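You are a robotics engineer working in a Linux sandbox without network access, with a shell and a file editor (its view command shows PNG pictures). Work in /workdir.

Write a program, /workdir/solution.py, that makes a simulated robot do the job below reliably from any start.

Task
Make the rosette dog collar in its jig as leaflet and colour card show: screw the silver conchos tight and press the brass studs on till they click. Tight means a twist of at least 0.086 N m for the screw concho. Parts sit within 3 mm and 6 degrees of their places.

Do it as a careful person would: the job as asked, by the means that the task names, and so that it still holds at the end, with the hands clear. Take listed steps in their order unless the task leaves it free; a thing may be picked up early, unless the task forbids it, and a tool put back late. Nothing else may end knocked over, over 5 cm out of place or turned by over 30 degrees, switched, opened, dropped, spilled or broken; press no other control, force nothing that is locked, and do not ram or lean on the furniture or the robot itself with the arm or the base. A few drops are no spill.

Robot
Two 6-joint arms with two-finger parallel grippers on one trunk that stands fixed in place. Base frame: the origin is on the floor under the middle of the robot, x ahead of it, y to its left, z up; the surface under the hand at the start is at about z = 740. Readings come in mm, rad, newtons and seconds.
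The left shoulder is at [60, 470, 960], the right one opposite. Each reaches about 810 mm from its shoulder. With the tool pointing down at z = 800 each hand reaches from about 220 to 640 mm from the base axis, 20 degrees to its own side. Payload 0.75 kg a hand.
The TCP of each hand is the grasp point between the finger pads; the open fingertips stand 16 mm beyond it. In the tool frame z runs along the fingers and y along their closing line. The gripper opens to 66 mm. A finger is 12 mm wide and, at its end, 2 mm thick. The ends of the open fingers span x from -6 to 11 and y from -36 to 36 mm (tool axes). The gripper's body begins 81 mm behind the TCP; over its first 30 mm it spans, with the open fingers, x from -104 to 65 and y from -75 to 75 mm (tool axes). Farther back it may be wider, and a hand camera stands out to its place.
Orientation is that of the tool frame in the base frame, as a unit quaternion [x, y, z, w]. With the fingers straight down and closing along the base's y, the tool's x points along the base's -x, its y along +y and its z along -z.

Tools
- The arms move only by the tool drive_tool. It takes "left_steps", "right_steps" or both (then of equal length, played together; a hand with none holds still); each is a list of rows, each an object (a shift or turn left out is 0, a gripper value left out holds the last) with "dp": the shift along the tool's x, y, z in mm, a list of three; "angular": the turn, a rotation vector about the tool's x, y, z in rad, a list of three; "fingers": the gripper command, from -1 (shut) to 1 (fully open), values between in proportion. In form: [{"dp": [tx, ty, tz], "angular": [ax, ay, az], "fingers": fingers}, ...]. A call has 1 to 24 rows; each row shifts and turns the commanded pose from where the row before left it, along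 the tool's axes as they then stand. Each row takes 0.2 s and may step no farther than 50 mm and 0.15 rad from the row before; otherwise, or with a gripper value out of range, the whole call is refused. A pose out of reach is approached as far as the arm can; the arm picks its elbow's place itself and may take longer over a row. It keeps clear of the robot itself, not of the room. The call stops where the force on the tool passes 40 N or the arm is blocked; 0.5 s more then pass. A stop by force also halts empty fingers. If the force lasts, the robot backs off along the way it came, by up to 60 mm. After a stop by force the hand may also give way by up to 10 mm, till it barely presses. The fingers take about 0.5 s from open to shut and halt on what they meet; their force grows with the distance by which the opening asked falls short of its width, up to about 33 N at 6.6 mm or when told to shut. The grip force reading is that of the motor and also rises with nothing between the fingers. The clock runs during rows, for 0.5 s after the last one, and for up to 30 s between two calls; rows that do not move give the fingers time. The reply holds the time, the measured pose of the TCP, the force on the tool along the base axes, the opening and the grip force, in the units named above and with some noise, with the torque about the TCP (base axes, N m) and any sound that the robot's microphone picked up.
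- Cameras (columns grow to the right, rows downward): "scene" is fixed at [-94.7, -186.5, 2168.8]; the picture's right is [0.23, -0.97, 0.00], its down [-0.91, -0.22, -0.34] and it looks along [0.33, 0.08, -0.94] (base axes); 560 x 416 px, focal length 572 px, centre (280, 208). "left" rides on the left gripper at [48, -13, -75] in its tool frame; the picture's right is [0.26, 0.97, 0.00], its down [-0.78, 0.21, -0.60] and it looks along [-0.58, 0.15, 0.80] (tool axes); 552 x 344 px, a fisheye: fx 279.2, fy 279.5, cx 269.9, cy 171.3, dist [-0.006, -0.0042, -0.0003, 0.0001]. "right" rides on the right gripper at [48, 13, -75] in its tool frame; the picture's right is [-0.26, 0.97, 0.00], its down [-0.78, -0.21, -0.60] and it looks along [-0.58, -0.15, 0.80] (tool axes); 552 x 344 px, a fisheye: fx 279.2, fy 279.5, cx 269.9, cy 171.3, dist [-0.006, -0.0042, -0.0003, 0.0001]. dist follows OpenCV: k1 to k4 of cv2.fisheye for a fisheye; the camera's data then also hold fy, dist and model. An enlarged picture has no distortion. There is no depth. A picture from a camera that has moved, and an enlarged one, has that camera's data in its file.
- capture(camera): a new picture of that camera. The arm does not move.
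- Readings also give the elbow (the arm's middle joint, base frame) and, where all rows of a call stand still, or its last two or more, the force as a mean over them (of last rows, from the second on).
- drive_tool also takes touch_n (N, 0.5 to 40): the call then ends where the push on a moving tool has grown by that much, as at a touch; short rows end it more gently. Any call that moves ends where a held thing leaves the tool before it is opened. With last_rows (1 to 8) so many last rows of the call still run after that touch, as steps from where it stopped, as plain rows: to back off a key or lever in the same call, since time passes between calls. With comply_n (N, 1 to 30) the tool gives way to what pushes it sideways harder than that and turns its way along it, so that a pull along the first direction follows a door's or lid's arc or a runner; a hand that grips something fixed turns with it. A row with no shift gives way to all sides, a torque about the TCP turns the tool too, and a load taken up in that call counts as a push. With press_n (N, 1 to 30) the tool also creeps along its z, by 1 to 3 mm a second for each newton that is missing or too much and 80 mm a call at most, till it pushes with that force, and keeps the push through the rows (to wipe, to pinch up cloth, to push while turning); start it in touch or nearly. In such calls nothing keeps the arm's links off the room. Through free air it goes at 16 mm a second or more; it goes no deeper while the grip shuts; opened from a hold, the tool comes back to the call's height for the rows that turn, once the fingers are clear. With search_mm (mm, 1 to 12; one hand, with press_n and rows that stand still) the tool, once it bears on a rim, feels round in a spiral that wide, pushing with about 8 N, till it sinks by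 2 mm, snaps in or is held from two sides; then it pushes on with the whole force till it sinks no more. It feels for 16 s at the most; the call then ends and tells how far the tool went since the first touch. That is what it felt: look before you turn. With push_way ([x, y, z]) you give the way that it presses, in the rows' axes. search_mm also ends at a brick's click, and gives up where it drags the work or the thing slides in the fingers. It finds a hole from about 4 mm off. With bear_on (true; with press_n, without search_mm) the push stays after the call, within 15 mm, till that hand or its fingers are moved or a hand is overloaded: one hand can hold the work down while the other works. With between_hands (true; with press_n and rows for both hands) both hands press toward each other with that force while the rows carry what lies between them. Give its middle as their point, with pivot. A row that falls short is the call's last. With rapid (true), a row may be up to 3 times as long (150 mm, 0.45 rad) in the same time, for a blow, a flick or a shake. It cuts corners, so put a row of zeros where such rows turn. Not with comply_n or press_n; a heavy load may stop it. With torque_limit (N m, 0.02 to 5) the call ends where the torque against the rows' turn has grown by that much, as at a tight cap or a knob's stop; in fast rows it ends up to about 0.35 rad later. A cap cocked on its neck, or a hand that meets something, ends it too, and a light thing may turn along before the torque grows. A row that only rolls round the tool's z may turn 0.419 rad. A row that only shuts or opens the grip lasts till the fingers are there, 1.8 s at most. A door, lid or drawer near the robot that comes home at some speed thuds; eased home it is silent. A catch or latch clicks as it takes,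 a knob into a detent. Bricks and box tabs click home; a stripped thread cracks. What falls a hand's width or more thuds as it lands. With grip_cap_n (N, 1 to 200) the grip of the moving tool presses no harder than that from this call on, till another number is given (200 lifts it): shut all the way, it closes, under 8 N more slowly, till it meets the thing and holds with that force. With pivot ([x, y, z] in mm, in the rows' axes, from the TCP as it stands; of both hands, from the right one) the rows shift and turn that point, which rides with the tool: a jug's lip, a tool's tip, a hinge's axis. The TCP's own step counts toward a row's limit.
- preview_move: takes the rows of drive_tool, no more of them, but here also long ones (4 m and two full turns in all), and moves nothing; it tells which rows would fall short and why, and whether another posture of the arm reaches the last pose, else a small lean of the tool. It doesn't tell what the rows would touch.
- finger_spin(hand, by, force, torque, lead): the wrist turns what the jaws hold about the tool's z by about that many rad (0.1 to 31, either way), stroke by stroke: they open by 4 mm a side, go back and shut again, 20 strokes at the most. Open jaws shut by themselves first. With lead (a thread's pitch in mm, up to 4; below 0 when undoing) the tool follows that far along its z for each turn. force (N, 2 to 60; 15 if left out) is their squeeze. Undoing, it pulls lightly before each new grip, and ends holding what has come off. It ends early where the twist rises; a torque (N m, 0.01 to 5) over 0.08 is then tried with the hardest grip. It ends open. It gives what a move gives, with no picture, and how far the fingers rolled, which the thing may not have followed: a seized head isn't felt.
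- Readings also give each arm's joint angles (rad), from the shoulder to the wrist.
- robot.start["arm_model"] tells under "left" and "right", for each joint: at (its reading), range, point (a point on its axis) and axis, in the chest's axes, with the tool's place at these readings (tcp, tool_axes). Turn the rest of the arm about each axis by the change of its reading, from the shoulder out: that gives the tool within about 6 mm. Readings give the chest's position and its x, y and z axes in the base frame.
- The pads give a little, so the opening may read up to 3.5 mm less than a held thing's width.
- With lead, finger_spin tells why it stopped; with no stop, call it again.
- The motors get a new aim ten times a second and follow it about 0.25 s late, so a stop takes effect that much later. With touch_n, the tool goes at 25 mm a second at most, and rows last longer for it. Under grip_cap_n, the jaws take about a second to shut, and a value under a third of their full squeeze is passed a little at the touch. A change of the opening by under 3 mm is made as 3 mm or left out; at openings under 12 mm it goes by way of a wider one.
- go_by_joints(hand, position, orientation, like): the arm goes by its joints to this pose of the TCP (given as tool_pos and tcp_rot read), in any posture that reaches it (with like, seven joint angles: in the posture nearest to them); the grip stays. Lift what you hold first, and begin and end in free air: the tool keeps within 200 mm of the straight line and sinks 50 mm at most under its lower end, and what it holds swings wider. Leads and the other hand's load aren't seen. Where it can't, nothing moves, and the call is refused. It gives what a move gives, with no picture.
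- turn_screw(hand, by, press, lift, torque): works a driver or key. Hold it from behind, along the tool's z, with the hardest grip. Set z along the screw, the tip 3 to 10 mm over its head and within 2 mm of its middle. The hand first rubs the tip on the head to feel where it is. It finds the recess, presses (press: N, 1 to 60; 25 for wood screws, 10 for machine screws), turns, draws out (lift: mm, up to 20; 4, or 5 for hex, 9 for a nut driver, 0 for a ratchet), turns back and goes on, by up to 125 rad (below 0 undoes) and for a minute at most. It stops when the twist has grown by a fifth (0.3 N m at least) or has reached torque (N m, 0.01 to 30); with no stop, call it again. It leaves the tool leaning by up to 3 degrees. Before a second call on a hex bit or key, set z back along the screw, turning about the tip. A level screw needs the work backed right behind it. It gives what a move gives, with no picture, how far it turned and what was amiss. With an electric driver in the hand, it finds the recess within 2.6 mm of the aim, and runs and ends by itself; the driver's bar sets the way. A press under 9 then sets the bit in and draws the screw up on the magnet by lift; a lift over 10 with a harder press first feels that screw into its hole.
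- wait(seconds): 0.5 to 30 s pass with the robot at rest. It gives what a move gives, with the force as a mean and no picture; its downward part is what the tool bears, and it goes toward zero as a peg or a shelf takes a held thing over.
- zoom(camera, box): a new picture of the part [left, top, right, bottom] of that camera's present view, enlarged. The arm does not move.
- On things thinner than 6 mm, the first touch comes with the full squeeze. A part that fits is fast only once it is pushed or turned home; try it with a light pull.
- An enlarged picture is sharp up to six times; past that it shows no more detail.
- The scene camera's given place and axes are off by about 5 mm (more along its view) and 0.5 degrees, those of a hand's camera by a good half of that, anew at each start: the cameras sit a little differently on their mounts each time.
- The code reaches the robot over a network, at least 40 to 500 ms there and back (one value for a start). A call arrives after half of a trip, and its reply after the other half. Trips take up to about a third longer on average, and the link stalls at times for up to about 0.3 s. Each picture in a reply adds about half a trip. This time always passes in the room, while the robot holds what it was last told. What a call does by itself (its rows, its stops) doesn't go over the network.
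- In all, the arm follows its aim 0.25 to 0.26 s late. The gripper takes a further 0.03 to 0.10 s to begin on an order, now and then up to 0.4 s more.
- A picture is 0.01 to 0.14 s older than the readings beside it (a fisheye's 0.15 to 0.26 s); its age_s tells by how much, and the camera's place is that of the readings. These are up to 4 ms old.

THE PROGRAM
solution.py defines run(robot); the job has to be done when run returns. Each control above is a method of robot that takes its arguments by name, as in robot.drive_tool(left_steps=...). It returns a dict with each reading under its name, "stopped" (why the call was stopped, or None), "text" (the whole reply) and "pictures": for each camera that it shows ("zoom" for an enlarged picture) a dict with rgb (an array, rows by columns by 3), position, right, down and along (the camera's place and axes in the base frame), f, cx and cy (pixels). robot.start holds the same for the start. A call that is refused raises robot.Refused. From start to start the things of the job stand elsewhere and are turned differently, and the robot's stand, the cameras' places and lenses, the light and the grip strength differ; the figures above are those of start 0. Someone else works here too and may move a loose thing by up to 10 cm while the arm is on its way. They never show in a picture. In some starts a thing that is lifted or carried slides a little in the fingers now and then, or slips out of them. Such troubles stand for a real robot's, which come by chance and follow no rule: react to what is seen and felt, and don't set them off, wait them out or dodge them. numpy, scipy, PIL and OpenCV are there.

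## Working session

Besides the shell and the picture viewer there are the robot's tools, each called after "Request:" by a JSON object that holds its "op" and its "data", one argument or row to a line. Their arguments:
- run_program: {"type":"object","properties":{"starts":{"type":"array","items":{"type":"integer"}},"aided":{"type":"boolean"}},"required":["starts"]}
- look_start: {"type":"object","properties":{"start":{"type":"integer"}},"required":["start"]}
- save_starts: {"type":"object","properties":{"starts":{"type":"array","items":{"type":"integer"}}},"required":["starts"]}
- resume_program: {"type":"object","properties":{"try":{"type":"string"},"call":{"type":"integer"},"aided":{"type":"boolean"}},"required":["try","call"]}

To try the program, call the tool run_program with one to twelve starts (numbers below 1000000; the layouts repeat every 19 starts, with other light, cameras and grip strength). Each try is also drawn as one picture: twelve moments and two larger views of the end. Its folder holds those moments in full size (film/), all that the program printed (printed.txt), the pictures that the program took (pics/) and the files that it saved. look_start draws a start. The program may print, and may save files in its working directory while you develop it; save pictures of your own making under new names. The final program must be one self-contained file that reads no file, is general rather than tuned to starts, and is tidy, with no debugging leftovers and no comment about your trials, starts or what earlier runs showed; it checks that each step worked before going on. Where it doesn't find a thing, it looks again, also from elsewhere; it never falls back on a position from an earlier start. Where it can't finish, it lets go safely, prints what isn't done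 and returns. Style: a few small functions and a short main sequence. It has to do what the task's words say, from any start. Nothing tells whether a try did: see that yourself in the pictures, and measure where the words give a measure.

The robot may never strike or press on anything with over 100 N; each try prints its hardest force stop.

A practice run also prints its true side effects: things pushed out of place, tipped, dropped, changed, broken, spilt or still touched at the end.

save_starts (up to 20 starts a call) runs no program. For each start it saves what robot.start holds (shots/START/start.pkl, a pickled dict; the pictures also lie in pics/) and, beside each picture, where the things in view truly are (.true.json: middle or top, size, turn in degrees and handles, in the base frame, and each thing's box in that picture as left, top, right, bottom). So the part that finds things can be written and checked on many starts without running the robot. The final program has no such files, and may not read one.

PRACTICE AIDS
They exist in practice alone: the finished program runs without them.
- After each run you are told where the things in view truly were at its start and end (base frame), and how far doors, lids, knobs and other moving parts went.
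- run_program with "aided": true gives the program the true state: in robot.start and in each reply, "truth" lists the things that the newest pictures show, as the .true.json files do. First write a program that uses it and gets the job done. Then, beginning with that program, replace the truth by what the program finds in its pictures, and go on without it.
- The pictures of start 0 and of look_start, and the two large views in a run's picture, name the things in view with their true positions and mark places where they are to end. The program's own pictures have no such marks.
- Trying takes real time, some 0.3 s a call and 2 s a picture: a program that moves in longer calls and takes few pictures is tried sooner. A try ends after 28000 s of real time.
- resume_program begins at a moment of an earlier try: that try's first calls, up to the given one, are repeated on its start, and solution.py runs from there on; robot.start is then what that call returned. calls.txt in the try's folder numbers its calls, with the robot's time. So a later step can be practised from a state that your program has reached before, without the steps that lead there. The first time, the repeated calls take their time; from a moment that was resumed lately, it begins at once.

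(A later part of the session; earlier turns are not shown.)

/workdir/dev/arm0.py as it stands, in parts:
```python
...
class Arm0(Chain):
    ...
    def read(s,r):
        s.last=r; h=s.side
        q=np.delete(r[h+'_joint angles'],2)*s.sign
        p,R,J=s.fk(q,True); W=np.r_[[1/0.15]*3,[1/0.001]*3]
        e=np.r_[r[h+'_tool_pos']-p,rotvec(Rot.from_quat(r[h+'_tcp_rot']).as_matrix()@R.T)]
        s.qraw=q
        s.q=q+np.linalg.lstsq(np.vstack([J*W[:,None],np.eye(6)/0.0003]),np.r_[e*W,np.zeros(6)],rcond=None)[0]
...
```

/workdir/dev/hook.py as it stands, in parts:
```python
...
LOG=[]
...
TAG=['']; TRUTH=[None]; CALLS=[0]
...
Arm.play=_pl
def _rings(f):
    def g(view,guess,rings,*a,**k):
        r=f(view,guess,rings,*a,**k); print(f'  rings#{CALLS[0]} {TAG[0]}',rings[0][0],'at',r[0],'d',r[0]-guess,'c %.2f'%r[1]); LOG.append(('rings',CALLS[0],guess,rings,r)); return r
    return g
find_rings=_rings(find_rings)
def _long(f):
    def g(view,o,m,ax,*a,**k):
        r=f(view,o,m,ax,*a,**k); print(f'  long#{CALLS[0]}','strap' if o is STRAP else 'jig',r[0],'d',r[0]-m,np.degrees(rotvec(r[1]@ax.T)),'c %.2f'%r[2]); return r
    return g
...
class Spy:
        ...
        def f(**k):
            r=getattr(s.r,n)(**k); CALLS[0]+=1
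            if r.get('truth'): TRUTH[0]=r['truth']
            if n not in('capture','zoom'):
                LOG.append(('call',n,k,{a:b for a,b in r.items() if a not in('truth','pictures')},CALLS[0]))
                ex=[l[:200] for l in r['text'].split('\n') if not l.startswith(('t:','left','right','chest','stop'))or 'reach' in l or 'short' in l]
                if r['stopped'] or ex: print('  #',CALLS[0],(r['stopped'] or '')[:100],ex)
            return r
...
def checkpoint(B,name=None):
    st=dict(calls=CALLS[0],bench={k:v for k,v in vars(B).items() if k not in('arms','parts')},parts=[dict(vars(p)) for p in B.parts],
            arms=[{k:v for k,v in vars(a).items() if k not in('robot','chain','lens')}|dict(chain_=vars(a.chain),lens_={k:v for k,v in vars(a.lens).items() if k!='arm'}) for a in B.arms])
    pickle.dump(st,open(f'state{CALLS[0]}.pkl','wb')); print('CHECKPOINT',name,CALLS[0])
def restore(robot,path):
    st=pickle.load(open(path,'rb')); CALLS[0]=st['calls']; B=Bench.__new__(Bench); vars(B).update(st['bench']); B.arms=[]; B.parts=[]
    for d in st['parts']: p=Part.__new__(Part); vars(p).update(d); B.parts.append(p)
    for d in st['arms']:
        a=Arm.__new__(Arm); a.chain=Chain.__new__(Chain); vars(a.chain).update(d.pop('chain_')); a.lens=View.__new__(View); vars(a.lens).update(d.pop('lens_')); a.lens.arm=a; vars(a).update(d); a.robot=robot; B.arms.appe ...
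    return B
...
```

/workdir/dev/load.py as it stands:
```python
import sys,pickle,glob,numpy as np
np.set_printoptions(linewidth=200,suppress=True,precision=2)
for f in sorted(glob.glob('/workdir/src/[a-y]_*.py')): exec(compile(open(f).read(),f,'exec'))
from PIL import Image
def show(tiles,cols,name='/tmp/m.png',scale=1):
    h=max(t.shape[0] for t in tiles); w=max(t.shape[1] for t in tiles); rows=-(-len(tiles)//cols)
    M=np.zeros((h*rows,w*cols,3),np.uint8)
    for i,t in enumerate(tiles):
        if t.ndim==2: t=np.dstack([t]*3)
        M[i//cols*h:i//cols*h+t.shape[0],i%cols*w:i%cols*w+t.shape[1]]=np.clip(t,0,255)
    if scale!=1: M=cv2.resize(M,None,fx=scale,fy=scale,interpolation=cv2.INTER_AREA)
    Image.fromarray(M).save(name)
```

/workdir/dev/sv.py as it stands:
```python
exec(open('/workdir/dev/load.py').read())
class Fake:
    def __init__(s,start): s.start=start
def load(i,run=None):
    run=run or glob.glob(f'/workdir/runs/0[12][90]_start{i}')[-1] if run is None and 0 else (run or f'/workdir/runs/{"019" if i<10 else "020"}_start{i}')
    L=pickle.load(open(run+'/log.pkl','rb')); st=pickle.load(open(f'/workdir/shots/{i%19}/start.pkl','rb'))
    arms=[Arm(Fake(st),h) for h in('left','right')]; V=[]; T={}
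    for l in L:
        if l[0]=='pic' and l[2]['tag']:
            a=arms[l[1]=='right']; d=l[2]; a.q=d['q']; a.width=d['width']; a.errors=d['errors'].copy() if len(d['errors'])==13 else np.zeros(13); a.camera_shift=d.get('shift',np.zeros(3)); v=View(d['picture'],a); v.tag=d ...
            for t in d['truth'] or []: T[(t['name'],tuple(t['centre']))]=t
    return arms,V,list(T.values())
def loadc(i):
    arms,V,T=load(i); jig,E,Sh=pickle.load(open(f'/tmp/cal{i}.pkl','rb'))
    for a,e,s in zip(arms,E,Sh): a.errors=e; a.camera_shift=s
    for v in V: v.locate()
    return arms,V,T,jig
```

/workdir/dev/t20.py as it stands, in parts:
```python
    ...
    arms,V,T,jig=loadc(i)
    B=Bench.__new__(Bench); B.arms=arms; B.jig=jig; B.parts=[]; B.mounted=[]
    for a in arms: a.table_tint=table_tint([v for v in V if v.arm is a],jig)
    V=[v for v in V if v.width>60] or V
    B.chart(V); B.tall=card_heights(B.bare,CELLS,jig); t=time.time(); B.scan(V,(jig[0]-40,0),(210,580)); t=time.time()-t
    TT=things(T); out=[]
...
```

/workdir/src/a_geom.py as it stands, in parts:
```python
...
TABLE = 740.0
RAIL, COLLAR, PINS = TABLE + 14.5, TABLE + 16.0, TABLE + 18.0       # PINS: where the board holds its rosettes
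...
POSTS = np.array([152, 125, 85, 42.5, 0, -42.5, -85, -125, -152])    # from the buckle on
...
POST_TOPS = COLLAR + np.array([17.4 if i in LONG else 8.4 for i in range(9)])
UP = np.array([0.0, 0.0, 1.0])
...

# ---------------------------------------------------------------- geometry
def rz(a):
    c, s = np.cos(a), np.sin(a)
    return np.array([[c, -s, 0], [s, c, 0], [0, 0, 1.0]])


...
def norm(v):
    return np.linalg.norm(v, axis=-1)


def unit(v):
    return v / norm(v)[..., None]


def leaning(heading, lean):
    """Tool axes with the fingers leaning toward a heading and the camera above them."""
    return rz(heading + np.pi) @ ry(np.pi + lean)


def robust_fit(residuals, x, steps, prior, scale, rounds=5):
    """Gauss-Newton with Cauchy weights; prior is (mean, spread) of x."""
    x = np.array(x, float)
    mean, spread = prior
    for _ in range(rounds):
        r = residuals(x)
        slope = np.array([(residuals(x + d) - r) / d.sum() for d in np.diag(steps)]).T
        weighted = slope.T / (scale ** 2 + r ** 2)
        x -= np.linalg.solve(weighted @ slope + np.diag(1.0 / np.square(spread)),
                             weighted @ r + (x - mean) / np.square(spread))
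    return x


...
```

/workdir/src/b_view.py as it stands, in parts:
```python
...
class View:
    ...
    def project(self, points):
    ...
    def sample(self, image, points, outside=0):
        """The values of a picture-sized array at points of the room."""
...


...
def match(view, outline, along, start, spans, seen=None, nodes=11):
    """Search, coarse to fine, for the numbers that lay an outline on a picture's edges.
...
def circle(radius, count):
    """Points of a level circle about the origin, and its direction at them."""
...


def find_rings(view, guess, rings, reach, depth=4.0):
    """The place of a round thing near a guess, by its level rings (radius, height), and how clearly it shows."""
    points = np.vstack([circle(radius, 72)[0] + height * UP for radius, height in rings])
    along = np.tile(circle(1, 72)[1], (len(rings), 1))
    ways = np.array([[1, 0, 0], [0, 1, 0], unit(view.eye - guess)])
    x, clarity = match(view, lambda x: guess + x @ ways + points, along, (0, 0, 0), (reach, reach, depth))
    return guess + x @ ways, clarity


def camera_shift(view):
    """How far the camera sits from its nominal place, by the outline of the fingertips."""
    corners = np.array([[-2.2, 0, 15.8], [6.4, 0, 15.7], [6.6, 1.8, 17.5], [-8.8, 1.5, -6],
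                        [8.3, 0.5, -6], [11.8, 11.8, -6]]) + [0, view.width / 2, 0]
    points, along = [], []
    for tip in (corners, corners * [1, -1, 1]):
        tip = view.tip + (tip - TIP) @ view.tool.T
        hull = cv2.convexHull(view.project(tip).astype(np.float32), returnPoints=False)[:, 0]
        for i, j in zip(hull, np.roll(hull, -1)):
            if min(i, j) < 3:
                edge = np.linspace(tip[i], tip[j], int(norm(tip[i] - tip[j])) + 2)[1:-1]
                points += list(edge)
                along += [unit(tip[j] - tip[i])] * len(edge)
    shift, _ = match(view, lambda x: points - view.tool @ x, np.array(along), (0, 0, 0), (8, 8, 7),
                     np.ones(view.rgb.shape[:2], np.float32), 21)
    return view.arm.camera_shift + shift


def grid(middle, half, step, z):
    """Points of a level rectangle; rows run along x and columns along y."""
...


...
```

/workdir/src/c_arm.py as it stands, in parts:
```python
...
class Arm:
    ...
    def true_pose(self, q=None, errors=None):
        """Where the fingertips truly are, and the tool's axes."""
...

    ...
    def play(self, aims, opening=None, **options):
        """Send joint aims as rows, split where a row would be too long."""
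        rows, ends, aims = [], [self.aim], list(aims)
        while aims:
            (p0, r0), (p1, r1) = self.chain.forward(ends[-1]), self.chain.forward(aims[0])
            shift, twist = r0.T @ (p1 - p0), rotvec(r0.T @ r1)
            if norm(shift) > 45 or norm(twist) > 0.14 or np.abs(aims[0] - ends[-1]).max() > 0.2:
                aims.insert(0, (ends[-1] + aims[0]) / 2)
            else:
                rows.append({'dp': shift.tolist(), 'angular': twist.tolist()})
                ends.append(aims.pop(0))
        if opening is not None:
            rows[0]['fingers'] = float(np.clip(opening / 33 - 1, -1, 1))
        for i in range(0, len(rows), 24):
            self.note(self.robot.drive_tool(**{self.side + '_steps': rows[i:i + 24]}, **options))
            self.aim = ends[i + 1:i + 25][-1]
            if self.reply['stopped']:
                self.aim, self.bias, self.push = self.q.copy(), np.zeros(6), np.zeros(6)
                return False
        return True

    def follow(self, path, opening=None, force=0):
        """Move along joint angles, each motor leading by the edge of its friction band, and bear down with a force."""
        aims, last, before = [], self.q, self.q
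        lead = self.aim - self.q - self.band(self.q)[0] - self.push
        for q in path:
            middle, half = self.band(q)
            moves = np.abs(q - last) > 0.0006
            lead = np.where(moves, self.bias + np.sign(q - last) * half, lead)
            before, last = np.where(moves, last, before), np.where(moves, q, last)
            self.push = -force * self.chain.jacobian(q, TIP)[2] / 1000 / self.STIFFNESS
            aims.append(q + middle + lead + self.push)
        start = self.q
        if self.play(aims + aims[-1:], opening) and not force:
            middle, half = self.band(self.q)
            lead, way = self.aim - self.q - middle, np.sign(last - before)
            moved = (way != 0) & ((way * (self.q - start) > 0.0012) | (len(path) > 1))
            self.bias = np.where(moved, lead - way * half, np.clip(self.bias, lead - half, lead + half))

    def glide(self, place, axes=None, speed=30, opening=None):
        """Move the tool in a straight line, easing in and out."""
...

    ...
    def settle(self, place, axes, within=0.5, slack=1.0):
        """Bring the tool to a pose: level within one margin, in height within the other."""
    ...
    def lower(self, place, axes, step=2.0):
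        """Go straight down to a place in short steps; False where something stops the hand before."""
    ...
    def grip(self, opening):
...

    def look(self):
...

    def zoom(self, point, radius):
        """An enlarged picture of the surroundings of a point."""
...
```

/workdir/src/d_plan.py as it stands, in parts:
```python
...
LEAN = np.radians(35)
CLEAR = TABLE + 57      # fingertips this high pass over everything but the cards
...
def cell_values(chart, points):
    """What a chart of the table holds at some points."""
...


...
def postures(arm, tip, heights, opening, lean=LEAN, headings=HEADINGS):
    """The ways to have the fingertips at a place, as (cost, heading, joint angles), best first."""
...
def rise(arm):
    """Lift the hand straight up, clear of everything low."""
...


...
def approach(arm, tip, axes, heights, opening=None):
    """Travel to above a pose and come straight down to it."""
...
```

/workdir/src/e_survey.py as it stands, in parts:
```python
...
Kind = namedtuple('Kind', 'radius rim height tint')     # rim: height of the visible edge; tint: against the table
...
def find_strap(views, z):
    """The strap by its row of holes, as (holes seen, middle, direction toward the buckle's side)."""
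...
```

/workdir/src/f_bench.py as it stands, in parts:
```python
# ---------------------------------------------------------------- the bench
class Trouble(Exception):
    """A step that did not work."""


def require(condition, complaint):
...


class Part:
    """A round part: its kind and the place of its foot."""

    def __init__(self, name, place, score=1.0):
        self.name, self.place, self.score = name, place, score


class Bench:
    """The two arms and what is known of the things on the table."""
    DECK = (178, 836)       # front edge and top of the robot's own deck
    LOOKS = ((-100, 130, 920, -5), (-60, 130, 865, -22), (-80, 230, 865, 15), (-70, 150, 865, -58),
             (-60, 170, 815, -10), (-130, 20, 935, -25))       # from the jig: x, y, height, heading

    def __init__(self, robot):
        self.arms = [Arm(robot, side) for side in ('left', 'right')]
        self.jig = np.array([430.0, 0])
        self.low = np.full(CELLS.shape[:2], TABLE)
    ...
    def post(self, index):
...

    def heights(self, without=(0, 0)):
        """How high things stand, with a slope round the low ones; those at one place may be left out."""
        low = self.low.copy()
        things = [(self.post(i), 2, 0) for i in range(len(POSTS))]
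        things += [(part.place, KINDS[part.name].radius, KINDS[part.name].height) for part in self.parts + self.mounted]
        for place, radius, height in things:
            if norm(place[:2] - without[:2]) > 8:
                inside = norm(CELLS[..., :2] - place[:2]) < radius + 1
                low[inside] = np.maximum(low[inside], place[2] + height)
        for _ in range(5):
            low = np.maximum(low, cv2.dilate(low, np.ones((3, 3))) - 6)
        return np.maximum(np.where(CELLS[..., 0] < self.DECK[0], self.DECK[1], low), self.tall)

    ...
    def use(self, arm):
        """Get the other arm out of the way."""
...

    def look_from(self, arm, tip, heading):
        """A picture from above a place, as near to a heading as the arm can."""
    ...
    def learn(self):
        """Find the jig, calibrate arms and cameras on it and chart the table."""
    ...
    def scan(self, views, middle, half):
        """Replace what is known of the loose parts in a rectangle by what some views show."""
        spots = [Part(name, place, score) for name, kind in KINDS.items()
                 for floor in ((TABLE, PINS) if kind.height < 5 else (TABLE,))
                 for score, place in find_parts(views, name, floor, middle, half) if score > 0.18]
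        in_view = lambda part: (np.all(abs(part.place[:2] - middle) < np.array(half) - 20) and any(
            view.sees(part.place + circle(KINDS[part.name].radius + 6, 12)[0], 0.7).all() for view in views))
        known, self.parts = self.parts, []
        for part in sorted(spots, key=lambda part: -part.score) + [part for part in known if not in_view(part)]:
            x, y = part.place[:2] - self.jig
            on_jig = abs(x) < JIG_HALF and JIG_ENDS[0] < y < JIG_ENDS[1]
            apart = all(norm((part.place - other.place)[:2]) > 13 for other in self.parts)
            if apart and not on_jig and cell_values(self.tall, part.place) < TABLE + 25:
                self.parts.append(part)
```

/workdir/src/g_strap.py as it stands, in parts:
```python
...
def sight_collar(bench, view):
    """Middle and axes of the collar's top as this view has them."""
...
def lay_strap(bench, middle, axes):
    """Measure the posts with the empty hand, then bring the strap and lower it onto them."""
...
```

```bash
cd /workdir; cat > /tmp/q.py <<'E'
exec(open('/workdir/dev/load.py').read())
for r in('018_start4','018_start8'):
    L=pickle.load(open(f'/workdir/runs/{r}/log.pkl','rb'))
    print([(l[2]['tag'],l[2]['picture']['rgb'].shape[0]) for l in L if l[0]=='pic'])
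E
python3 /tmp/q.py | cut -c1-1500
```

```text
[('', 344), ('', 344), ('survey', 344), ('survey', 344), ('survey', 344), ('survey', 344), ('survey', 344), ('survey', 344), ('survey', 344), ('survey', 344), ('survey', 344), ('survey', 344), ('survey', 344), ('stud high', 344), ('stud', 552), ('stud', 552), ('stud high', 344), ('stud', 552), ('stud', 552), ('concho high', 344), ('concho', 552), ('concho', 552), ('large high', 344), ('large', 552), ('large high', 344), ('large', 552), ('large high', 344), ('large', 552), ('small high', 344), ('small', 552), ('small high', 344), ('small', 552), ('small high', 344), ('small', 552), ('post0 high', 344), ('post0', 552), ('post2 high', 344), ('post2', 552), ('post2', 344), ('stud high', 344), ('stud', 552), ('stud', 552), ('stud high', 344), ('stud', 552), ('stud', 552), ('concho high', 344), ('concho', 552), ('concho', 552), ('concho high', 344), ('concho', 552), ('concho', 552), ('post6 high', 344), ('post6', 552), ('post7 high', 344), ('post7', 552)]
[('', 344), ('', 344), ('survey', 344), ('survey', 344), ('survey', 344), ('survey', 344), ('survey', 344), ('survey', 344), ('survey', 344), ('survey', 344), ('survey', 344), ('survey', 344), ('survey', 344), ('stud high', 344), ('stud', 552), ('stud', 552), ('stud high', 344), ('stud', 552), ('stud', 552), ('large high', 344), ('large', 552), ('large high', 344), ('large', 552), ('large high', 344), ('large', 552), ('small high', 344), ('small', 552), ('small high', 344), ('small', 552), ('small high', 344), ('small', 552), ('post0 high', 344), ('post0', 552), ('post2 high', 344), ('post2', 552), ('post2', 344), ('stud high', 344), ('stud', 552), ('stud', 552), ('concho high', 344), ('concho', 552), ('concho', 552), ('concho high', 344), ('concho', 552), ('concho', 552), ('post6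 high', 344), ('post6', 552), ('post7 high', 344), ('post7', 552)]
```

```bash
cd /workdir; cat > /tmp/q.py <<'E'
exec(open('/workdir/dev/sv.py').read())
tiles=[];R=[]
for i in(4,8):
    arms,V,T=load(i,f'/workdir/runs/018_start{i}')
    for v in V:
        if v.tag in('large','small'):
            r={'large':18.3,'small':13}[v.tag]
            c=v.eye+v.axes[:,2]*(762-v.eye[2])/v.axes[2,2]
            c,cl=find_rings(v,c,[(r,0)],8,.1)
            G=grid(c[:2],(22,22),0.11,762); im=v.sample(v.rgb,G)[::-1,::-1]
            tiles.append(im)
show(tiles[:12],4)
E
python3 /tmp/q.py
```

```text
(no output)
```

View /tmp/m.png

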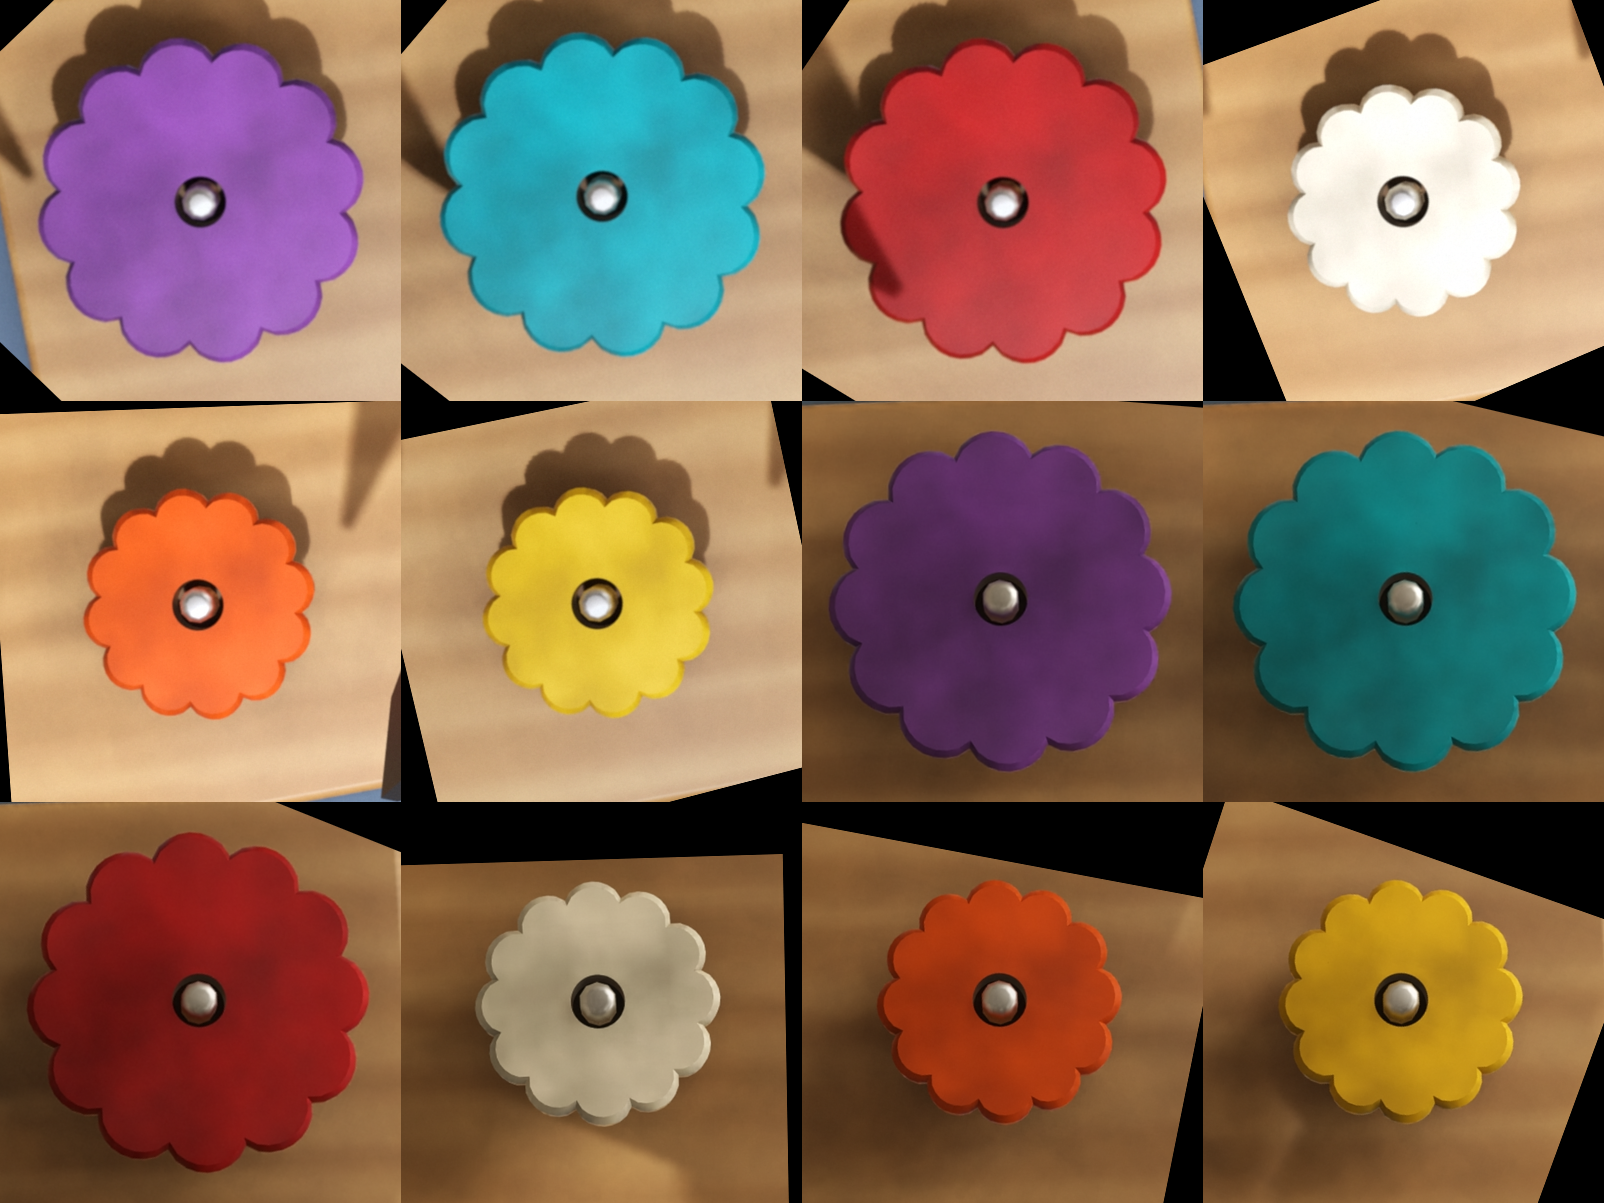

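```bash
cd /workdir; python3 - <<'E'
s=open('/workdir/src/b_view.py').read()
a=s.index('def find_rings('); b=s.index('def camera_shift(')
s=s[:a]+'''def rings(*sizes):
    """The outline of a turned part from its level rings, each (radius, height)."""
    points, along = circle(1, 72)
    return np.vstack([radius * points + height * UP for radius, height in sizes]), np.tile(along, (len(sizes), 1))


def petals(radius):
    """The outline of a rosette with a petal along x."""
    points, along = (part[np.r_[-5:6]] for part in circle(0.26 * radius, 36))
    points = points + [0.74 * radius, 0, 3.3]
    return tuple(np.vstack([part @ rz(i * PETAL).T for i in range(12)]) for part in (points, along))


def find_round(view, outline, guess, reach, depth, yaw=0.0, swing=0.0):
    """Place and yaw of a round thing near a guess, and how clearly it shows."""
    ways = np.array([[1, 0, 0], [0, 1, 0], unit(view.eye - guess)])
    spans = [reach, reach, depth] + [swing] * (swing > 0)
    x, clarity = match(view, lambda x: guess + x[:3] @ ways + outline[0] @ rz(yaw + x[3:].sum()).T,
                       outline[1] @ rz(yaw).T, np.zeros(len(spans)), spans)
    return guess + x[:3] @ ways, yaw + x[3:].sum(), clarity


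'''+s[b:]
open('/workdir/src/b_view.py','w').write(s)
s=open('/workdir/src/a_geom.py').read()
s=s.replace("UP = np","PETAL = np.pi / 6\nUP = np")
open('/workdir/src/a_geom.py','w').write(s)
E
cat > /tmp/q.py <<'E'
exec(open('/workdir/dev/sv.py').read())
import time
for i in(4,8):
    arms,V,T=load(i,f'/workdir/runs/018_start{i}')
    for v0,v in zip(V,V[1:]):
        if v.tag in('large','small'):
            r={'large':19,'small':13.5}[v.tag]
            c=v.eye+v.axes[:,2]*(762-v.eye[2])/v.axes[2,2]-4*UP
            t=time.time()
            c1,y,cl=find_round(v,petals(r),c,5,14,0,.27); t=time.time()-t
            g=c1+unit(v0.eye-c1)*-9+[3,-3,0]
            c0,y0,cl0=find_round(v0,petals(r),g,6,14,0,.27)
            print(i,v.tag,c1,'%.1f %.2f'%(np.degrees(y),cl),'| fisheye',c0-c1,'%.1f %.2f'%(np.degrees(y0),cl0),'%.2fs'%t)
E
python3 /tmp/q.py
```

```text
4 large [331.28 472.23 762.62] -4.7 0.23 | fisheye [-2.13 -2.72 -9.45] 9.7 0.83 0.49s
4 large [343.75 413.71 772.5 ] -5.2 0.22 | fisheye [ -4.27  -1.71 -25.55] 9.8 0.84 0.41s
4 large [356.63 362.73 742.5 ] -3.1 0.19 | fisheye [-6.26 -9.    5.45] 5.2 0.68 0.39s
4 small [277.07 460.13 740.83] 9.9 0.41 | fisheye [ -4.05   0.64 -16.45] -3.8 0.31 0.39s
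4 small [287.89 400.8  742.07] 9.8 0.41 | fisheye [-5.71 -1.03  4.1 ] 5.2 0.66 0.40s
4 small [296.21 342.17 764.4 ] 9.3 0.18 | fisheye [ -4.17  -0.49 -14.37] 8.9 0.72 0.40s
8 large [493.16 384.66 751.78] 3.1 0.53 | fisheye [-4.37  1.67  5.82] 2.5 0.90 0.36s
8 large [494.76 325.94 745.22] -11.7 0.16 | fisheye [-1.17  4.38  5.41] 2.9 0.92 0.36s
8 large [501.37 267.43 752.55] -11.8 0.15 | fisheye [ -1.69   5.91 -15.43] 2.8 0.79 0.37s
8 small [433.98 379.78 754.56] 2.8 0.73 | fisheye [-4.42  2.22 -4.28] 2.6 0.81 0.36s
8 small [439.27 320.73 761.27] -11.1 0.16 | fisheye [ -4.53   5.12 -12.63] 4.1 0.79 0.36s
8 small [443.09 265.59 755.94] -0.7 0.58 | fisheye [-3.78  3.68 -2.8 ] 2.4 0.78 0.35s
```

```bash
cd /workdir; cat > /tmp/q.py <<'E'
exec(open('/workdir/dev/sv.py').read())
import time
tiles=[]
for i in(4,8):
    arms,V,T=load(i,f'/workdir/runs/018_start{i}')
    for v0,v in zip(V,V[1:]):
        if v.tag in('large','small'):
            r={'large':19,'small':13.5}[v.tag]
            c=v.eye+v.axes[:,2]*(762-v.eye[2])/v.axes[2,2]-4*UP
            c1,y,cl1=find_round(v,rings((0.965*r,3.3)),c,8,14)
            c2,y,cl=find_round(v,petals(r),c1,0.6,3,0,.27)
            c3,y3,cl3=find_round(v,petals(r),c2,0.6,3,y,.04)
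            g=c2+unit(v0.eye-c2)*-9+[3,-3,0]
            c01,_,cl01=find_round(v0,rings((0.965*r,3.3)),g,8,14)
            c0,y0,cl0=find_round(v0,petals(r),c01,0.6,3,0,.27)
            print(i,v.tag,c1,'%.2f'%cl1,c2-c1,'%.1f %.2f'%(np.degrees(y),cl),c3-c2,'%.1f %.2f'%(np.degrees(y3),cl3),'| fisheye',c01-c2,c0-c2,'%.1f %.2f'%(np.degrees(y0),cl0))
            im=v.rgb.copy()
            for p in v.project(c2+petals(r)[0]@rz(y).T): cv2.circle(im,tuple(int(round(k)) for k in p),1,(0,255,0),-1)
            tiles.append(cv2.resize(im,(400,400),interpolation=cv2.INTER_AREA))
show(tiles,4)
E
python3 /tmp/q.py
```

```text
4 large [328.32 469.59 755.71] 0.47 [-0.38  0.35 -3.71] 10.2 0.92 [0. 0. 0.] 10.5 0.97 | fisheye [ 1.51 -0.55  3.21] [ 1.2  -0.39  0.84] 9.5 0.83
4 large [338.29 411.79 755.12] 0.50 [-0.4   0.26 -3.83] 10.3 0.92 [0.   0.02 0.  ] 10.6 0.98 | fisheye [ 1.83 -0.05 -2.08] [ 1.59 -0.04 -4.54] 9.8 0.84
4 large [348.88 354.07 755.91] 0.47 [-0.43  0.28 -3.84] 10.5 0.91 [-0.02  0.    0.  ] 10.8 0.97 | fisheye [ 1.95 -0.59 -1.62] [ 1.8  -0.54 -3.46] 9.8 0.83
4 small [270.19 458.39 748.64] 0.23 [-0.42  0.13  4.62] 10.0 0.80 [0. 0. 0.] 10.2 0.85 | fisheye [ 1.69 -0.44  1.87] [ 1.34 -0.3   0.41] 9.7 0.70
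4 small [282.65 398.88 764.59] 0.24 [-0.82  0.51 -3.43] 10.0 0.26 [-0.65  0.55 -4.44] 10.4 0.40 | fisheye [ 0.79 -0.02 -6.64] [ 0.46  0.03 -8.7 ] 8.9 0.71
4 small [291.   341.52 758.57] 0.31 [-0.29  0.87 -4.63] 10.0 0.87 [-0.2   0.3  -2.68] 10.5 0.97 | fisheye [ 1.84 -0.82  0.03] [ 1.32 -0.73 -3.23] 8.9 0.72
8 large [492.16 385.08 760.55] 0.55 [ 0.41  0.13 -3.45] 2.9 0.97 [0. 0. 0.] 3.1 0.97 | fisheye [-3.87  1.11  2.18] [-3.77  1.09  0.41] 2.7 0.90
8 large [496.54 327.88 760.22] 0.56 [ 0.43  0.07 -3.69] 2.9 0.97 [0. 0. 0.] 3.1 0.98 | fisheye [-3.61  2.3  -3.27] [-3.42  2.34 -5.51] 3.1 0.92
8 large [501.41 271.28 760.13] 0.53 [ 0.39 -0.01 -3.64] 3.0 0.97 [0. 0. 0.] 3.1 0.97 | fisheye [-3.4   2.14 -1.39] [-3.18  2.14 -3.58] 2.5 0.91
8 small [432.92 379.8  761.73] 0.52 [ 0.33  0.15 -3.09] 2.8 0.92 [0. 0. 0.] 2.9 0.93 | fisheye [-4.2   1.63  0.83] [-4.18  1.75 -1.45] 2.7 0.83
8 small [437.91 323.05 761.01] 0.53 [ 0.42  0.08 -3.44] 2.7 0.95 [0. 0. 0.] 2.9 0.96 | fisheye [-4.    2.38  0.25] [-3.88  2.48 -2.33] 2.7 0.81
8 small [442.49 265.93 760.58] 0.54 [ 0.42  0.02 -3.59] 3.0 0.97 [0. 0. 0.] 3.1 0.97 | fisheye [-3.75  3.01 -1.57] [-3.59  3.31 -3.8 ] 2.4 0.78
```

View /tmp/m.png

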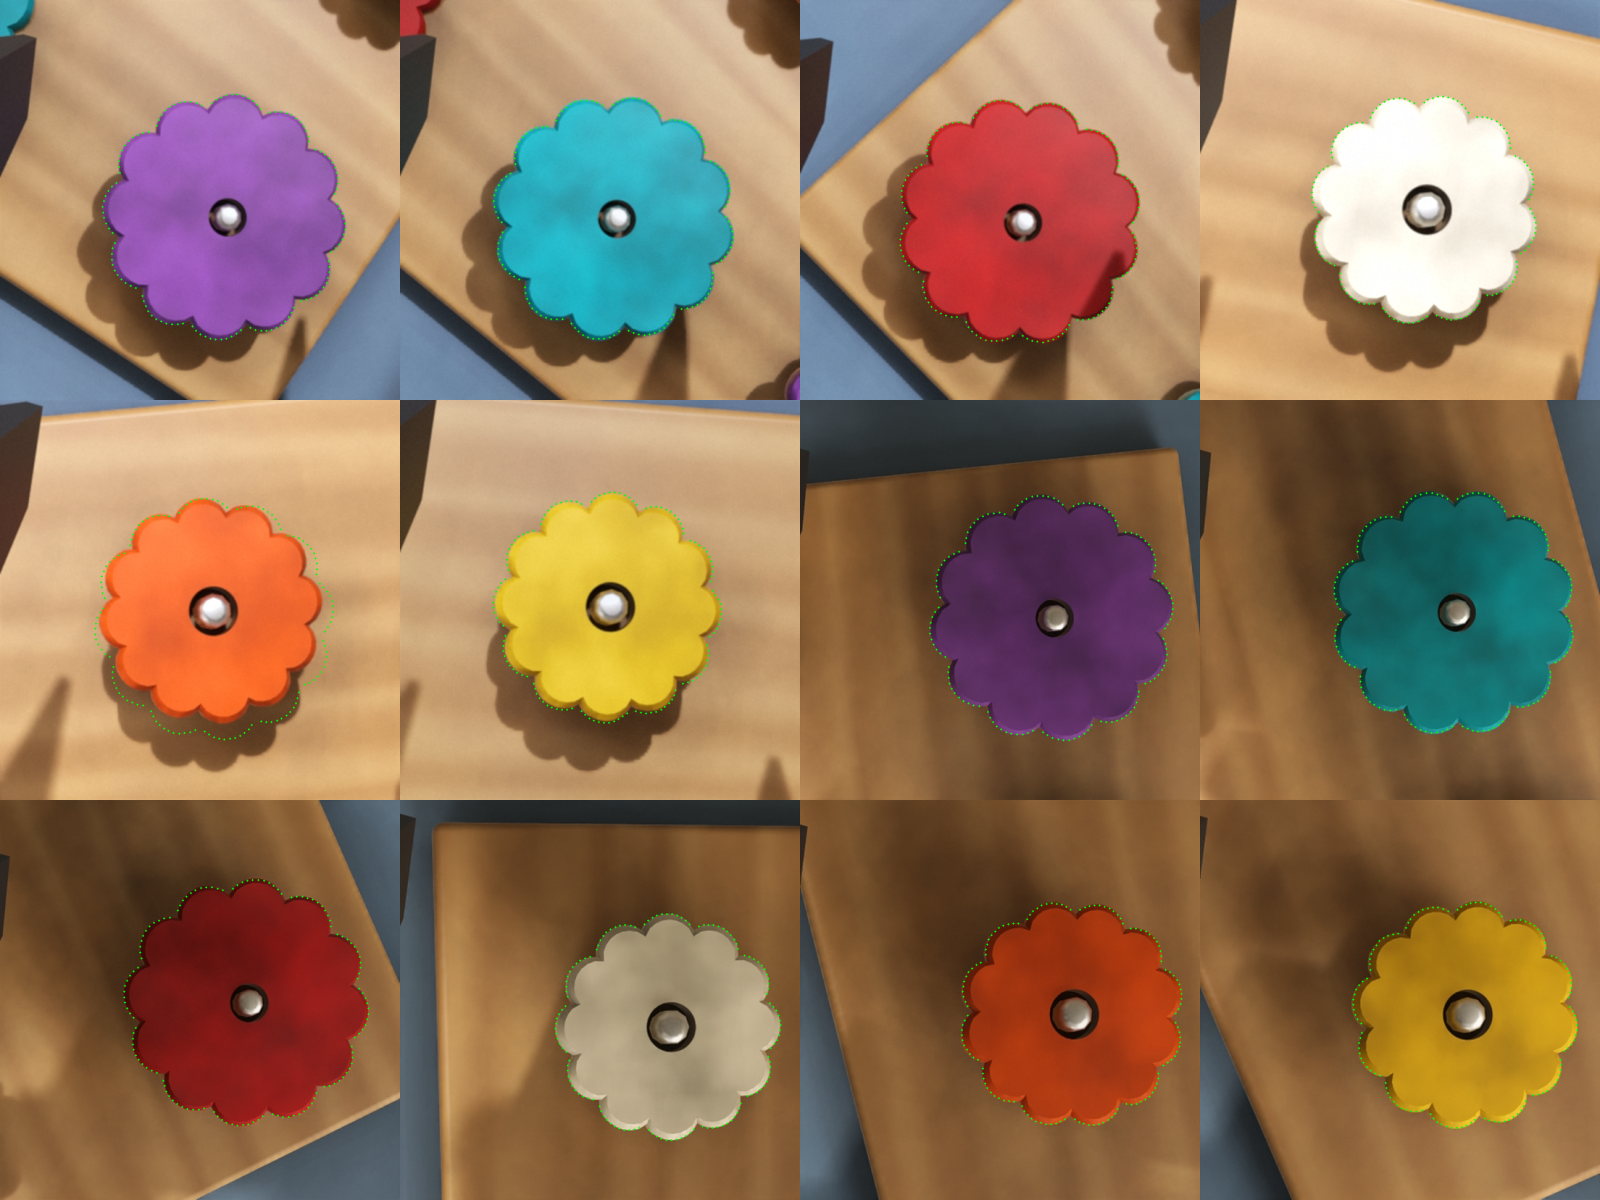

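```bash
cd /workdir; python3 - <<'E'
s=open('/workdir/src/b_view.py').read()
a=s.index('def petals('); b=s.index('def camera_shift(')
s=s[:a]+'''def petals(radius):
    """The outline of a rosette with a petal along x, and its eyelet."""
    points, along = (part[np.r_[-5:6]] for part in circle(0.26 * radius, 36))
    arcs = [((points + [0.74 * radius, 0, 3.3]) @ rz(i * PETAL).T, along @ rz(i * PETAL).T) for i in range(12)]
    return tuple(map(np.vstack, zip(*arcs, rings((2.95, 4)))))


def find_round(view, outline, guess, reach, depth, yaw=0.0):
    """How clearly a round thing shows near a guess, and its place."""
    points, along = (part @ rz(yaw).T for part in outline)
    ways = np.array([[1, 0, 0], [0, 1, 0], unit(view.eye - guess)])
    x, clarity = match(view, lambda x: guess + x @ ways + points, along, (0, 0, 0), (reach, reach, depth))
    return clarity, guess + x @ ways


'''+s[b:]
open('/workdir/src/b_view.py','w').write(s)

s=open('/workdir/src/f_bench.py').read()
a=s.index('class Trouble'); b=s.index('class Part')
tr=s[a:b]; s=s[:a]+s[b:]
a=s.index('class Part'); b=s.index('class Bench')
s=s[:a]+'''class Part:
    """A round part: its kind, the place of its foot and, for a rosette, the yaw of its petals."""

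    def __init__(self, name, place, score=1.0):
        self.name, self.kind, self.place, self.score = name, KINDS[name], place, score
        self.flat, self.yaw = name not in ('concho', 'stud'), None

    def sight(self, view, reach, depth):
        """Measure the part anew in a view; gives how clearly it shows."""
        yaws = [0] if not self.flat else np.arange(6) * PETAL / 6 if self.yaw is None else self.yaw + np.r_[-1:2] * 0.04
        fits = [(*find_round(view, self.kind.outline, self.place, reach, depth, yaw), yaw) for yaw in yaws]
        clarity, self.place, self.yaw = max(fits, key=lambda fit: fit[0])
        return clarity


'''+s[b:]
s=s.replace("(part.place, KINDS[part.name].radius, KINDS[part.name].height)","(part.place, part.kind.radius, part.kind.height)").replace("KINDS[part.name].radius + 6","part.kind.radius + 6")
open('/workdir/src/f_bench.py','w').write(s)
s=open('/workdir/src/a_geom.py').read()
s=s.replace("\n\n# ---------------------------------------------------------------- geometry\n","\n\n"+tr+"# ---------------------------------------------------------------- geometry\n")
open('/workdir/src/a_geom.py','w').write(s)

s=open('/workdir/src/e_survey.py').read()
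a=s.index('Kind = '); b=s.index('TINTS = ')
s=s[:a]+'''Kind = namedtuple('Kind', 'radius rim height outline tint')     # rim: height of the visible edge; tint: against the table
LARGE, SMALL = (18.3, 3.6, 4, petals(19)), (13.0, 3.6, 4, petals(13.5))
KINDS = {'teal': Kind(*LARGE, (-1.18, -0.10)), 'yellow': Kind(*SMALL, (0.41, -1.28)),
         'red': Kind(*LARGE, (1.59, -0.20)), 'white': Kind(*SMALL, (0.25, -0.27)),
         'purple': Kind(*LARGE, (0.76, 0.53)), 'orange': Kind(*SMALL, (1.01, -0.74)),
         'concho': Kind(9.15, 7.0, 11, rings((9.15, 7)), (0.21, -0.18)),
         'stud': Kind(7.0, 8.0, 12, rings((6.96, 8)), (0.40, -0.94))}
POST = rings((0.95, 0), (2.1, -1.5))
'''+s[b:]
open('/workdir/src/e_survey.py','w').write(s)

s=open('/workdir/src/c_arm.py').read()
s=s.replace('''                self.aim, self.bias, self.push = self.q.copy(), np.zeros(6), np.zeros(6)
                return False
        return True
''','''                self.aim, self.bias, self.push = self.q.copy(), np.zeros(6), np.zeros(6)
                raise Trouble(self.reply['stopped'])
''').replace("        if self.play(aims + aims[-1:], opening) and not force:\n","        self.play(aims + aims[-1:], opening)\n        if not force:\n")
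open('/workdir/src/c_arm.py','w').write(s)

s=open('/workdir/dev/hook.py').read()
a=s.index('def _rings'); b=s.index('def _long')
s=s[:a]+'''QUIET=[0]
def _round(f):
    def g(view,o,guess,*a,**k):
        r=f(view,o,guess,*a,**k)
        if not QUIET[0]: print(f'  round#{CALLS[0]}','post' if o is POST else '', r[1],'d',r[1]-guess,'c %.2f'%r[0]); LOG.append(('round',CALLS[0],guess,o,0,r))
        return r
    return g
find_round=_round(find_round)
_sight=Part.sight
def _si(s,view,*a):
    g=s.place; QUIET[0]=1; c=_sight(s,view,*a); QUIET[0]=0
    print(f'  sight#{CALLS[0]}',s.name,'fish' if view.fisheye else 'zoom',s.place,'d',s.place-g,'yaw %.1f c %.2f'%(np.degrees(s.yaw),c)); LOG.append(('round',CALLS[0],g,s.kind.outline,s.yaw,(c,s.place))); return c
Part.sight=_si
'''+s[b:]
s=s.replace("k not in('arms','parts')},parts=[dict(vars(p)) for p in B.parts],","k not in('arms','parts','mounted')},parts=[[(p.name,p.place,p.score,p.yaw) for p in P] for P in(B.parts,B.mounted)],")
s=s.replace("    for d in st['parts']: p=Part.__new__(Part); vars(p).update(d); B.parts.append(p)\n","""    B.mounted=[]
    for P,D in zip((B.parts,B.mounted),st['parts']):
        for d in D: P.append(Part(*d[:3])); P[-1].yaw=d[3]
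""")
open('/workdir/dev/hook.py','w').write(s)
E
cat > src/h_carry.py <<'E'

# ---------------------------------------------------------------- carrying round parts
def grip_point(part):
    """Fingertips go a little under a rosette, and stay a little over the foot of the other parts."""
    return part.place + (-2.5 if part.flat else 2.5) * UP


def ways_at(bench, arm, part, foot=None):
    """An arm's postures for holding a part where it lies, or with its foot elsewhere."""
    foot = part.place if foot is None else foot
    tip = grip_point(part) - part.place + foot
    return postures(arm, tip, bench.heights(foot), 2 * part.kind.radius + 11)


def pair_ways(part, takes, puts):
    """The best postures for taking and putting a part, as (cost, heading for taking, heading for putting)."""
    def cost(take, put):
        skew = 0 if part.yaw is None or not part.flat else (part.yaw + put[1] - take[1]) / PETAL
        return take[0] + put[0] + 0.12 * np.abs(take[2] - put[2])[3:].sum() + 4 * abs(skew - round(skew))

    return min(((cost(take, put), take[1], put[1]) for take in takes for put in puts), default=None)


def look_at(bench, arm, part, heading):
    """See from above whether a part is still where it was, and what lies round it."""
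    bench.use(arm)
    approach(arm, np.r_[part.place[:2], CLEAR + 8], leaning(heading, LEAN), bench.heights(), 66)
    view = arm.look()
    bench.parts.remove(part)
    bench.scan([view], part.place[:2], (130, 130))
    near = [other for other in bench.parts if other.name == part.name and norm((other.place - part.place)[:2]) < 25]
    require(near, f'the {part.name} part is not where it was')
    part = near[0]
    if part.flat:
        part.place += (view.eye - part.place) * ((TABLE + PINS) / 2 - part.place[2]) / (view.eye[2] - part.place[2])
    if part.sight(view, 4, 13 if part.flat else 0.1) < 0.5:
        bench.parts.remove(part)
        raise Trouble(f'what lies there is no {part.name} part')
    return part


class Hold:
    """A part in a hand."""

    def __init__(self, bench, arm, part, heading):
        """Come down on the part, measuring it on the way, grip it and lift it."""
        self.arm, self.part, axes, size = arm, part, leaning(heading, LEAN), 2 * part.kind.radius
        approach(arm, part.place + (part.kind.height + 6) * UP, axes, bench.heights(), size + 11)
        require(part.sight(arm.zoom(part.place + 4 * UP, size / 2 + 7), 3, 4) > 0.6, f'the {part.name} part has moved')
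        arm.glide(grip_point(part) + 3 * UP, axes)
        arm.settle(grip_point(part) + 2.5 * UP, axes, 0.8)
        arm.lower(grip_point(part), axes)
        bench.parts.remove(part)
        require(-4 < arm.grip(0) - size < 2, f'the {part.name} part is not in the fingers')
        self.note()
        self.offset[1] = 0
        rise(arm)

    def note(self):
        tip, axes = self.arm.true_pose()
        self.offset, self.skew = axes.T @ (self.part.place - tip), self.part.yaw - heading_of(axes)

    def sight(self, view):
        """Measure anew how the part sits in the fingers."""
        self.part.place, self.part.yaw = view.tip + view.tool @ self.offset, self.skew + heading_of(view.tool)
        require(self.part.sight(view, 3, 3 if self.part.flat else 0.1) > 0.3, f'the {self.part.name} part has slipped')
        self.note()

    def pose(self, foot, axes):
        return foot - axes @ self.offset, axes

    def foot(self):
        tip, axes = self.arm.true_pose()
        return tip + axes @ self.offset

    def let_go(self):
        self.part.place = self.foot()
        self.arm.grip(2 * self.part.kind.radius + 9)


def over_post(bench, hold, index, axes):
    """Stop short of a post to measure it beside the held part, then hover just over it; gives its top."""
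    arm, top = hold.arm, bench.post(index)
    short = rz(heading_of(axes))[:, 0] * (hold.part.kind.radius + 8)
    level = POST_TOPS.max() + 12
    approach(arm, *hold.pose(np.r_[(top - short)[:2], level], axes), bench.heights())
    middle, lie = sight_collar(bench, arm.look())
    top = middle + lie @ [0, POSTS[index], POST_TOPS[index] - COLLAR]
    view = arm.zoom(np.r_[(top - 0.6 * short)[:2], level], hold.part.kind.radius + 14)
    clarity, top = find_round(view, POST, top, 3, 0.1)
    require(clarity > 0.35, 'the post does not show')
    hold.sight(view)
    arm.glide(*hold.pose(np.r_[top[:2], level - 2], axes))
    arm.glide(*hold.pose(top + 4.5 * UP, axes))
    arm.settle(*hold.pose(top + 2.5 * UP, axes))
    return top


def lay_down(bench, hold, spot, axes):
    """Set a held part on the bare table."""
    approach(hold.arm, *hold.pose(spot + 9 * UP, axes), bench.heights())
    hold.arm.lower(*hold.pose(spot - 4 * UP, axes))
    hold.let_go()
    hold.part.place[2], hold.part.yaw = TABLE, hold.skew + heading_of(axes)
    bench.parts.append(hold.part)


def meeting_spot(bench, part):
    """A clear place on the table that both arms reach well."""
    room = 2 * ndimage.distance_transform_edt(bench.bare & (bench.heights(part.place) <= TABLE))
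    spots = grid((bench.jig[0] - 130, 0), (80, 200), 10, TABLE).reshape(-1, 3)
    reach = np.max([norm((spots - arm.chain.shoulder)[:, :2]) for arm in bench.arms], 0)
    costs = np.maximum(reach, 580) + 10 * np.maximum(0, part.kind.radius + 28 - cell_values(room, spots))
    for spot in spots[np.argsort(costs)[:30]]:
        if all(ways_at(bench, arm, part, spot) for arm in bench.arms):
            return spot
    raise Trouble('there is no room to pass a part from hand to hand')


def fetch(bench, name, puts):
    """Get a part into a hand that has postures to put it, by way of the other hand if need be.

    puts lists these postures for each arm. Gives the hold and the tool's axes for putting."""
    while True:
        takes = [(part, arm, ways_at(bench, arm, part)) for part in bench.find(name) for arm in bench.arms]
        plans = [(pair_ways(part, ways, puts[arm]), part, arm) for part, arm, ways in takes if ways and puts[arm]]
        if plans:
            (_, heading, _), part, arm = min(plans, key=lambda plan: plan[0][0] - plan[1].score)
            return take(bench, arm, look_at(bench, arm, part, heading), puts[arm])
        takes = [way for way in takes if way[2]]
        require(takes, f'no hand reaches a {name} part')
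        part, arm, ways = min(takes, key=lambda way: way[2][0][0] - way[0].score)
        part = look_at(bench, arm, part, ways[0][1])
        spot = meeting_spot(bench, part)
        hold, axes = take(bench, arm, part, ways_at(bench, arm, part, spot))
        lay_down(bench, hold, spot, axes)


def take(bench, arm, part, puts):
    plan = pair_ways(part, ways_at(bench, arm, part), puts)
    require(plan, f'the {part.name} part is out of reach')
    return Hold(bench, arm, part, plan[1]), leaning(plan[2], LEAN)


def post_ways(bench, name, index):
    """Each arm's postures for putting a part on a post."""
    part = Part(name, bench.post(index) - 6 * UP)
    return {arm: ways_at(bench, arm, part) for arm in bench.arms}


def fit_rosette(bench, name, index, layer):
    """Thread a rosette on its post, with a petal along the strap as on the card."""
    hold, axes = fetch(bench, name, post_ways(bench, name, index))
    arm, top = hold.arm, over_post(bench, hold, index, axes)
    seat = top + (COLLAR + 4 * layer - POST_TOPS[index]) * UP
    arm.lower(*hold.pose(seat + 3 * UP, axes))
    require(hold.foot()[2] < top[2] - 3.5, f'the {name} rosette did not go on its post')
    hold.let_go()
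    arm.glide(top + 12 * UP)
    hold.part.place, hold.part.yaw = seat, hold.skew + heading_of(axes)
    clarity = hold.part.sight(arm.zoom(seat, hold.part.kind.radius + 7), 2.5, 4)
    require(clarity > 0.5 and norm(hold.part.place - seat) < 3, f'the {name} rosette does not lie flat on its post')
    bench.mounted.append(hold.part)
E
python3 - <<'E'
s=open('/workdir/src/a_geom.py').read()
s=s.replace('''def robust_fit(''','''def heading_of(axes):
    return np.arctan2(-axes[0, 1], axes[1, 1])


def robust_fit(''')
open('/workdir/src/a_geom.py','w').write(s)
s=open('/workdir/src/f_bench.py').read()
s+='''
    def find(self, name):
        """The loose parts of a kind; where none is known, the arms look for one."""
        looks = [(arm, x, out * y) for x, y in ((-150, 60), (-150, 250), (-30, 60), (-150, 430), (-20, 300), (-20, 470))
                 for arm, out in zip(self.arms, (1, -1))]
        while not any(part.name == name for part in self.parts):
            require(looks, f'no loose {name} part is to be seen')
            arm, x, y = looks.pop(0)
            view = self.look_from(arm, np.array([self.jig[0] + x, y, 860]), 0.4 * np.sign(y))
            if view:
                self.scan([view], view.eye[:2], (170, 170))
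        return [part for part in self.parts if part.name == name]
'''
open('/workdir/src/f_bench.py','w').write(s)
exec(open('/workdir/dev/load.py').read())
print(heading_of(leaning(0.7,LEAN)), leaning(0.7,LEAN)[:,2])
E
cat > dev/e16.py <<'E'
def main(robot):
    TAG[0]='survey'; B=Bench(robot); V=B.learn(); print('jig',B.jig,CALLS,[(p.name,round(float(p.score),2)) for p in B.parts])
    n,mid,way=find_strap(V,758); ax=rz(np.arctan2(-way[0],way[1])); TAG[0]='strap'
    lay_strap(B,mid,ax)
    checkpoint(B)
    for name,i,layer in(('teal',2,1),('red',4,1),('purple',6,1),('yellow',2,2),('white',4,2),('orange',6,2)):
        TAG[0]=name; print('==',name,CALLS); fit_rosette(B,name,i,layer); checkpoint(B)
E
tools/build.sh dev/hook.py dev/e16.py
```

```text
-2.441592653589793 [ 0.44  0.37 -0.82]
```

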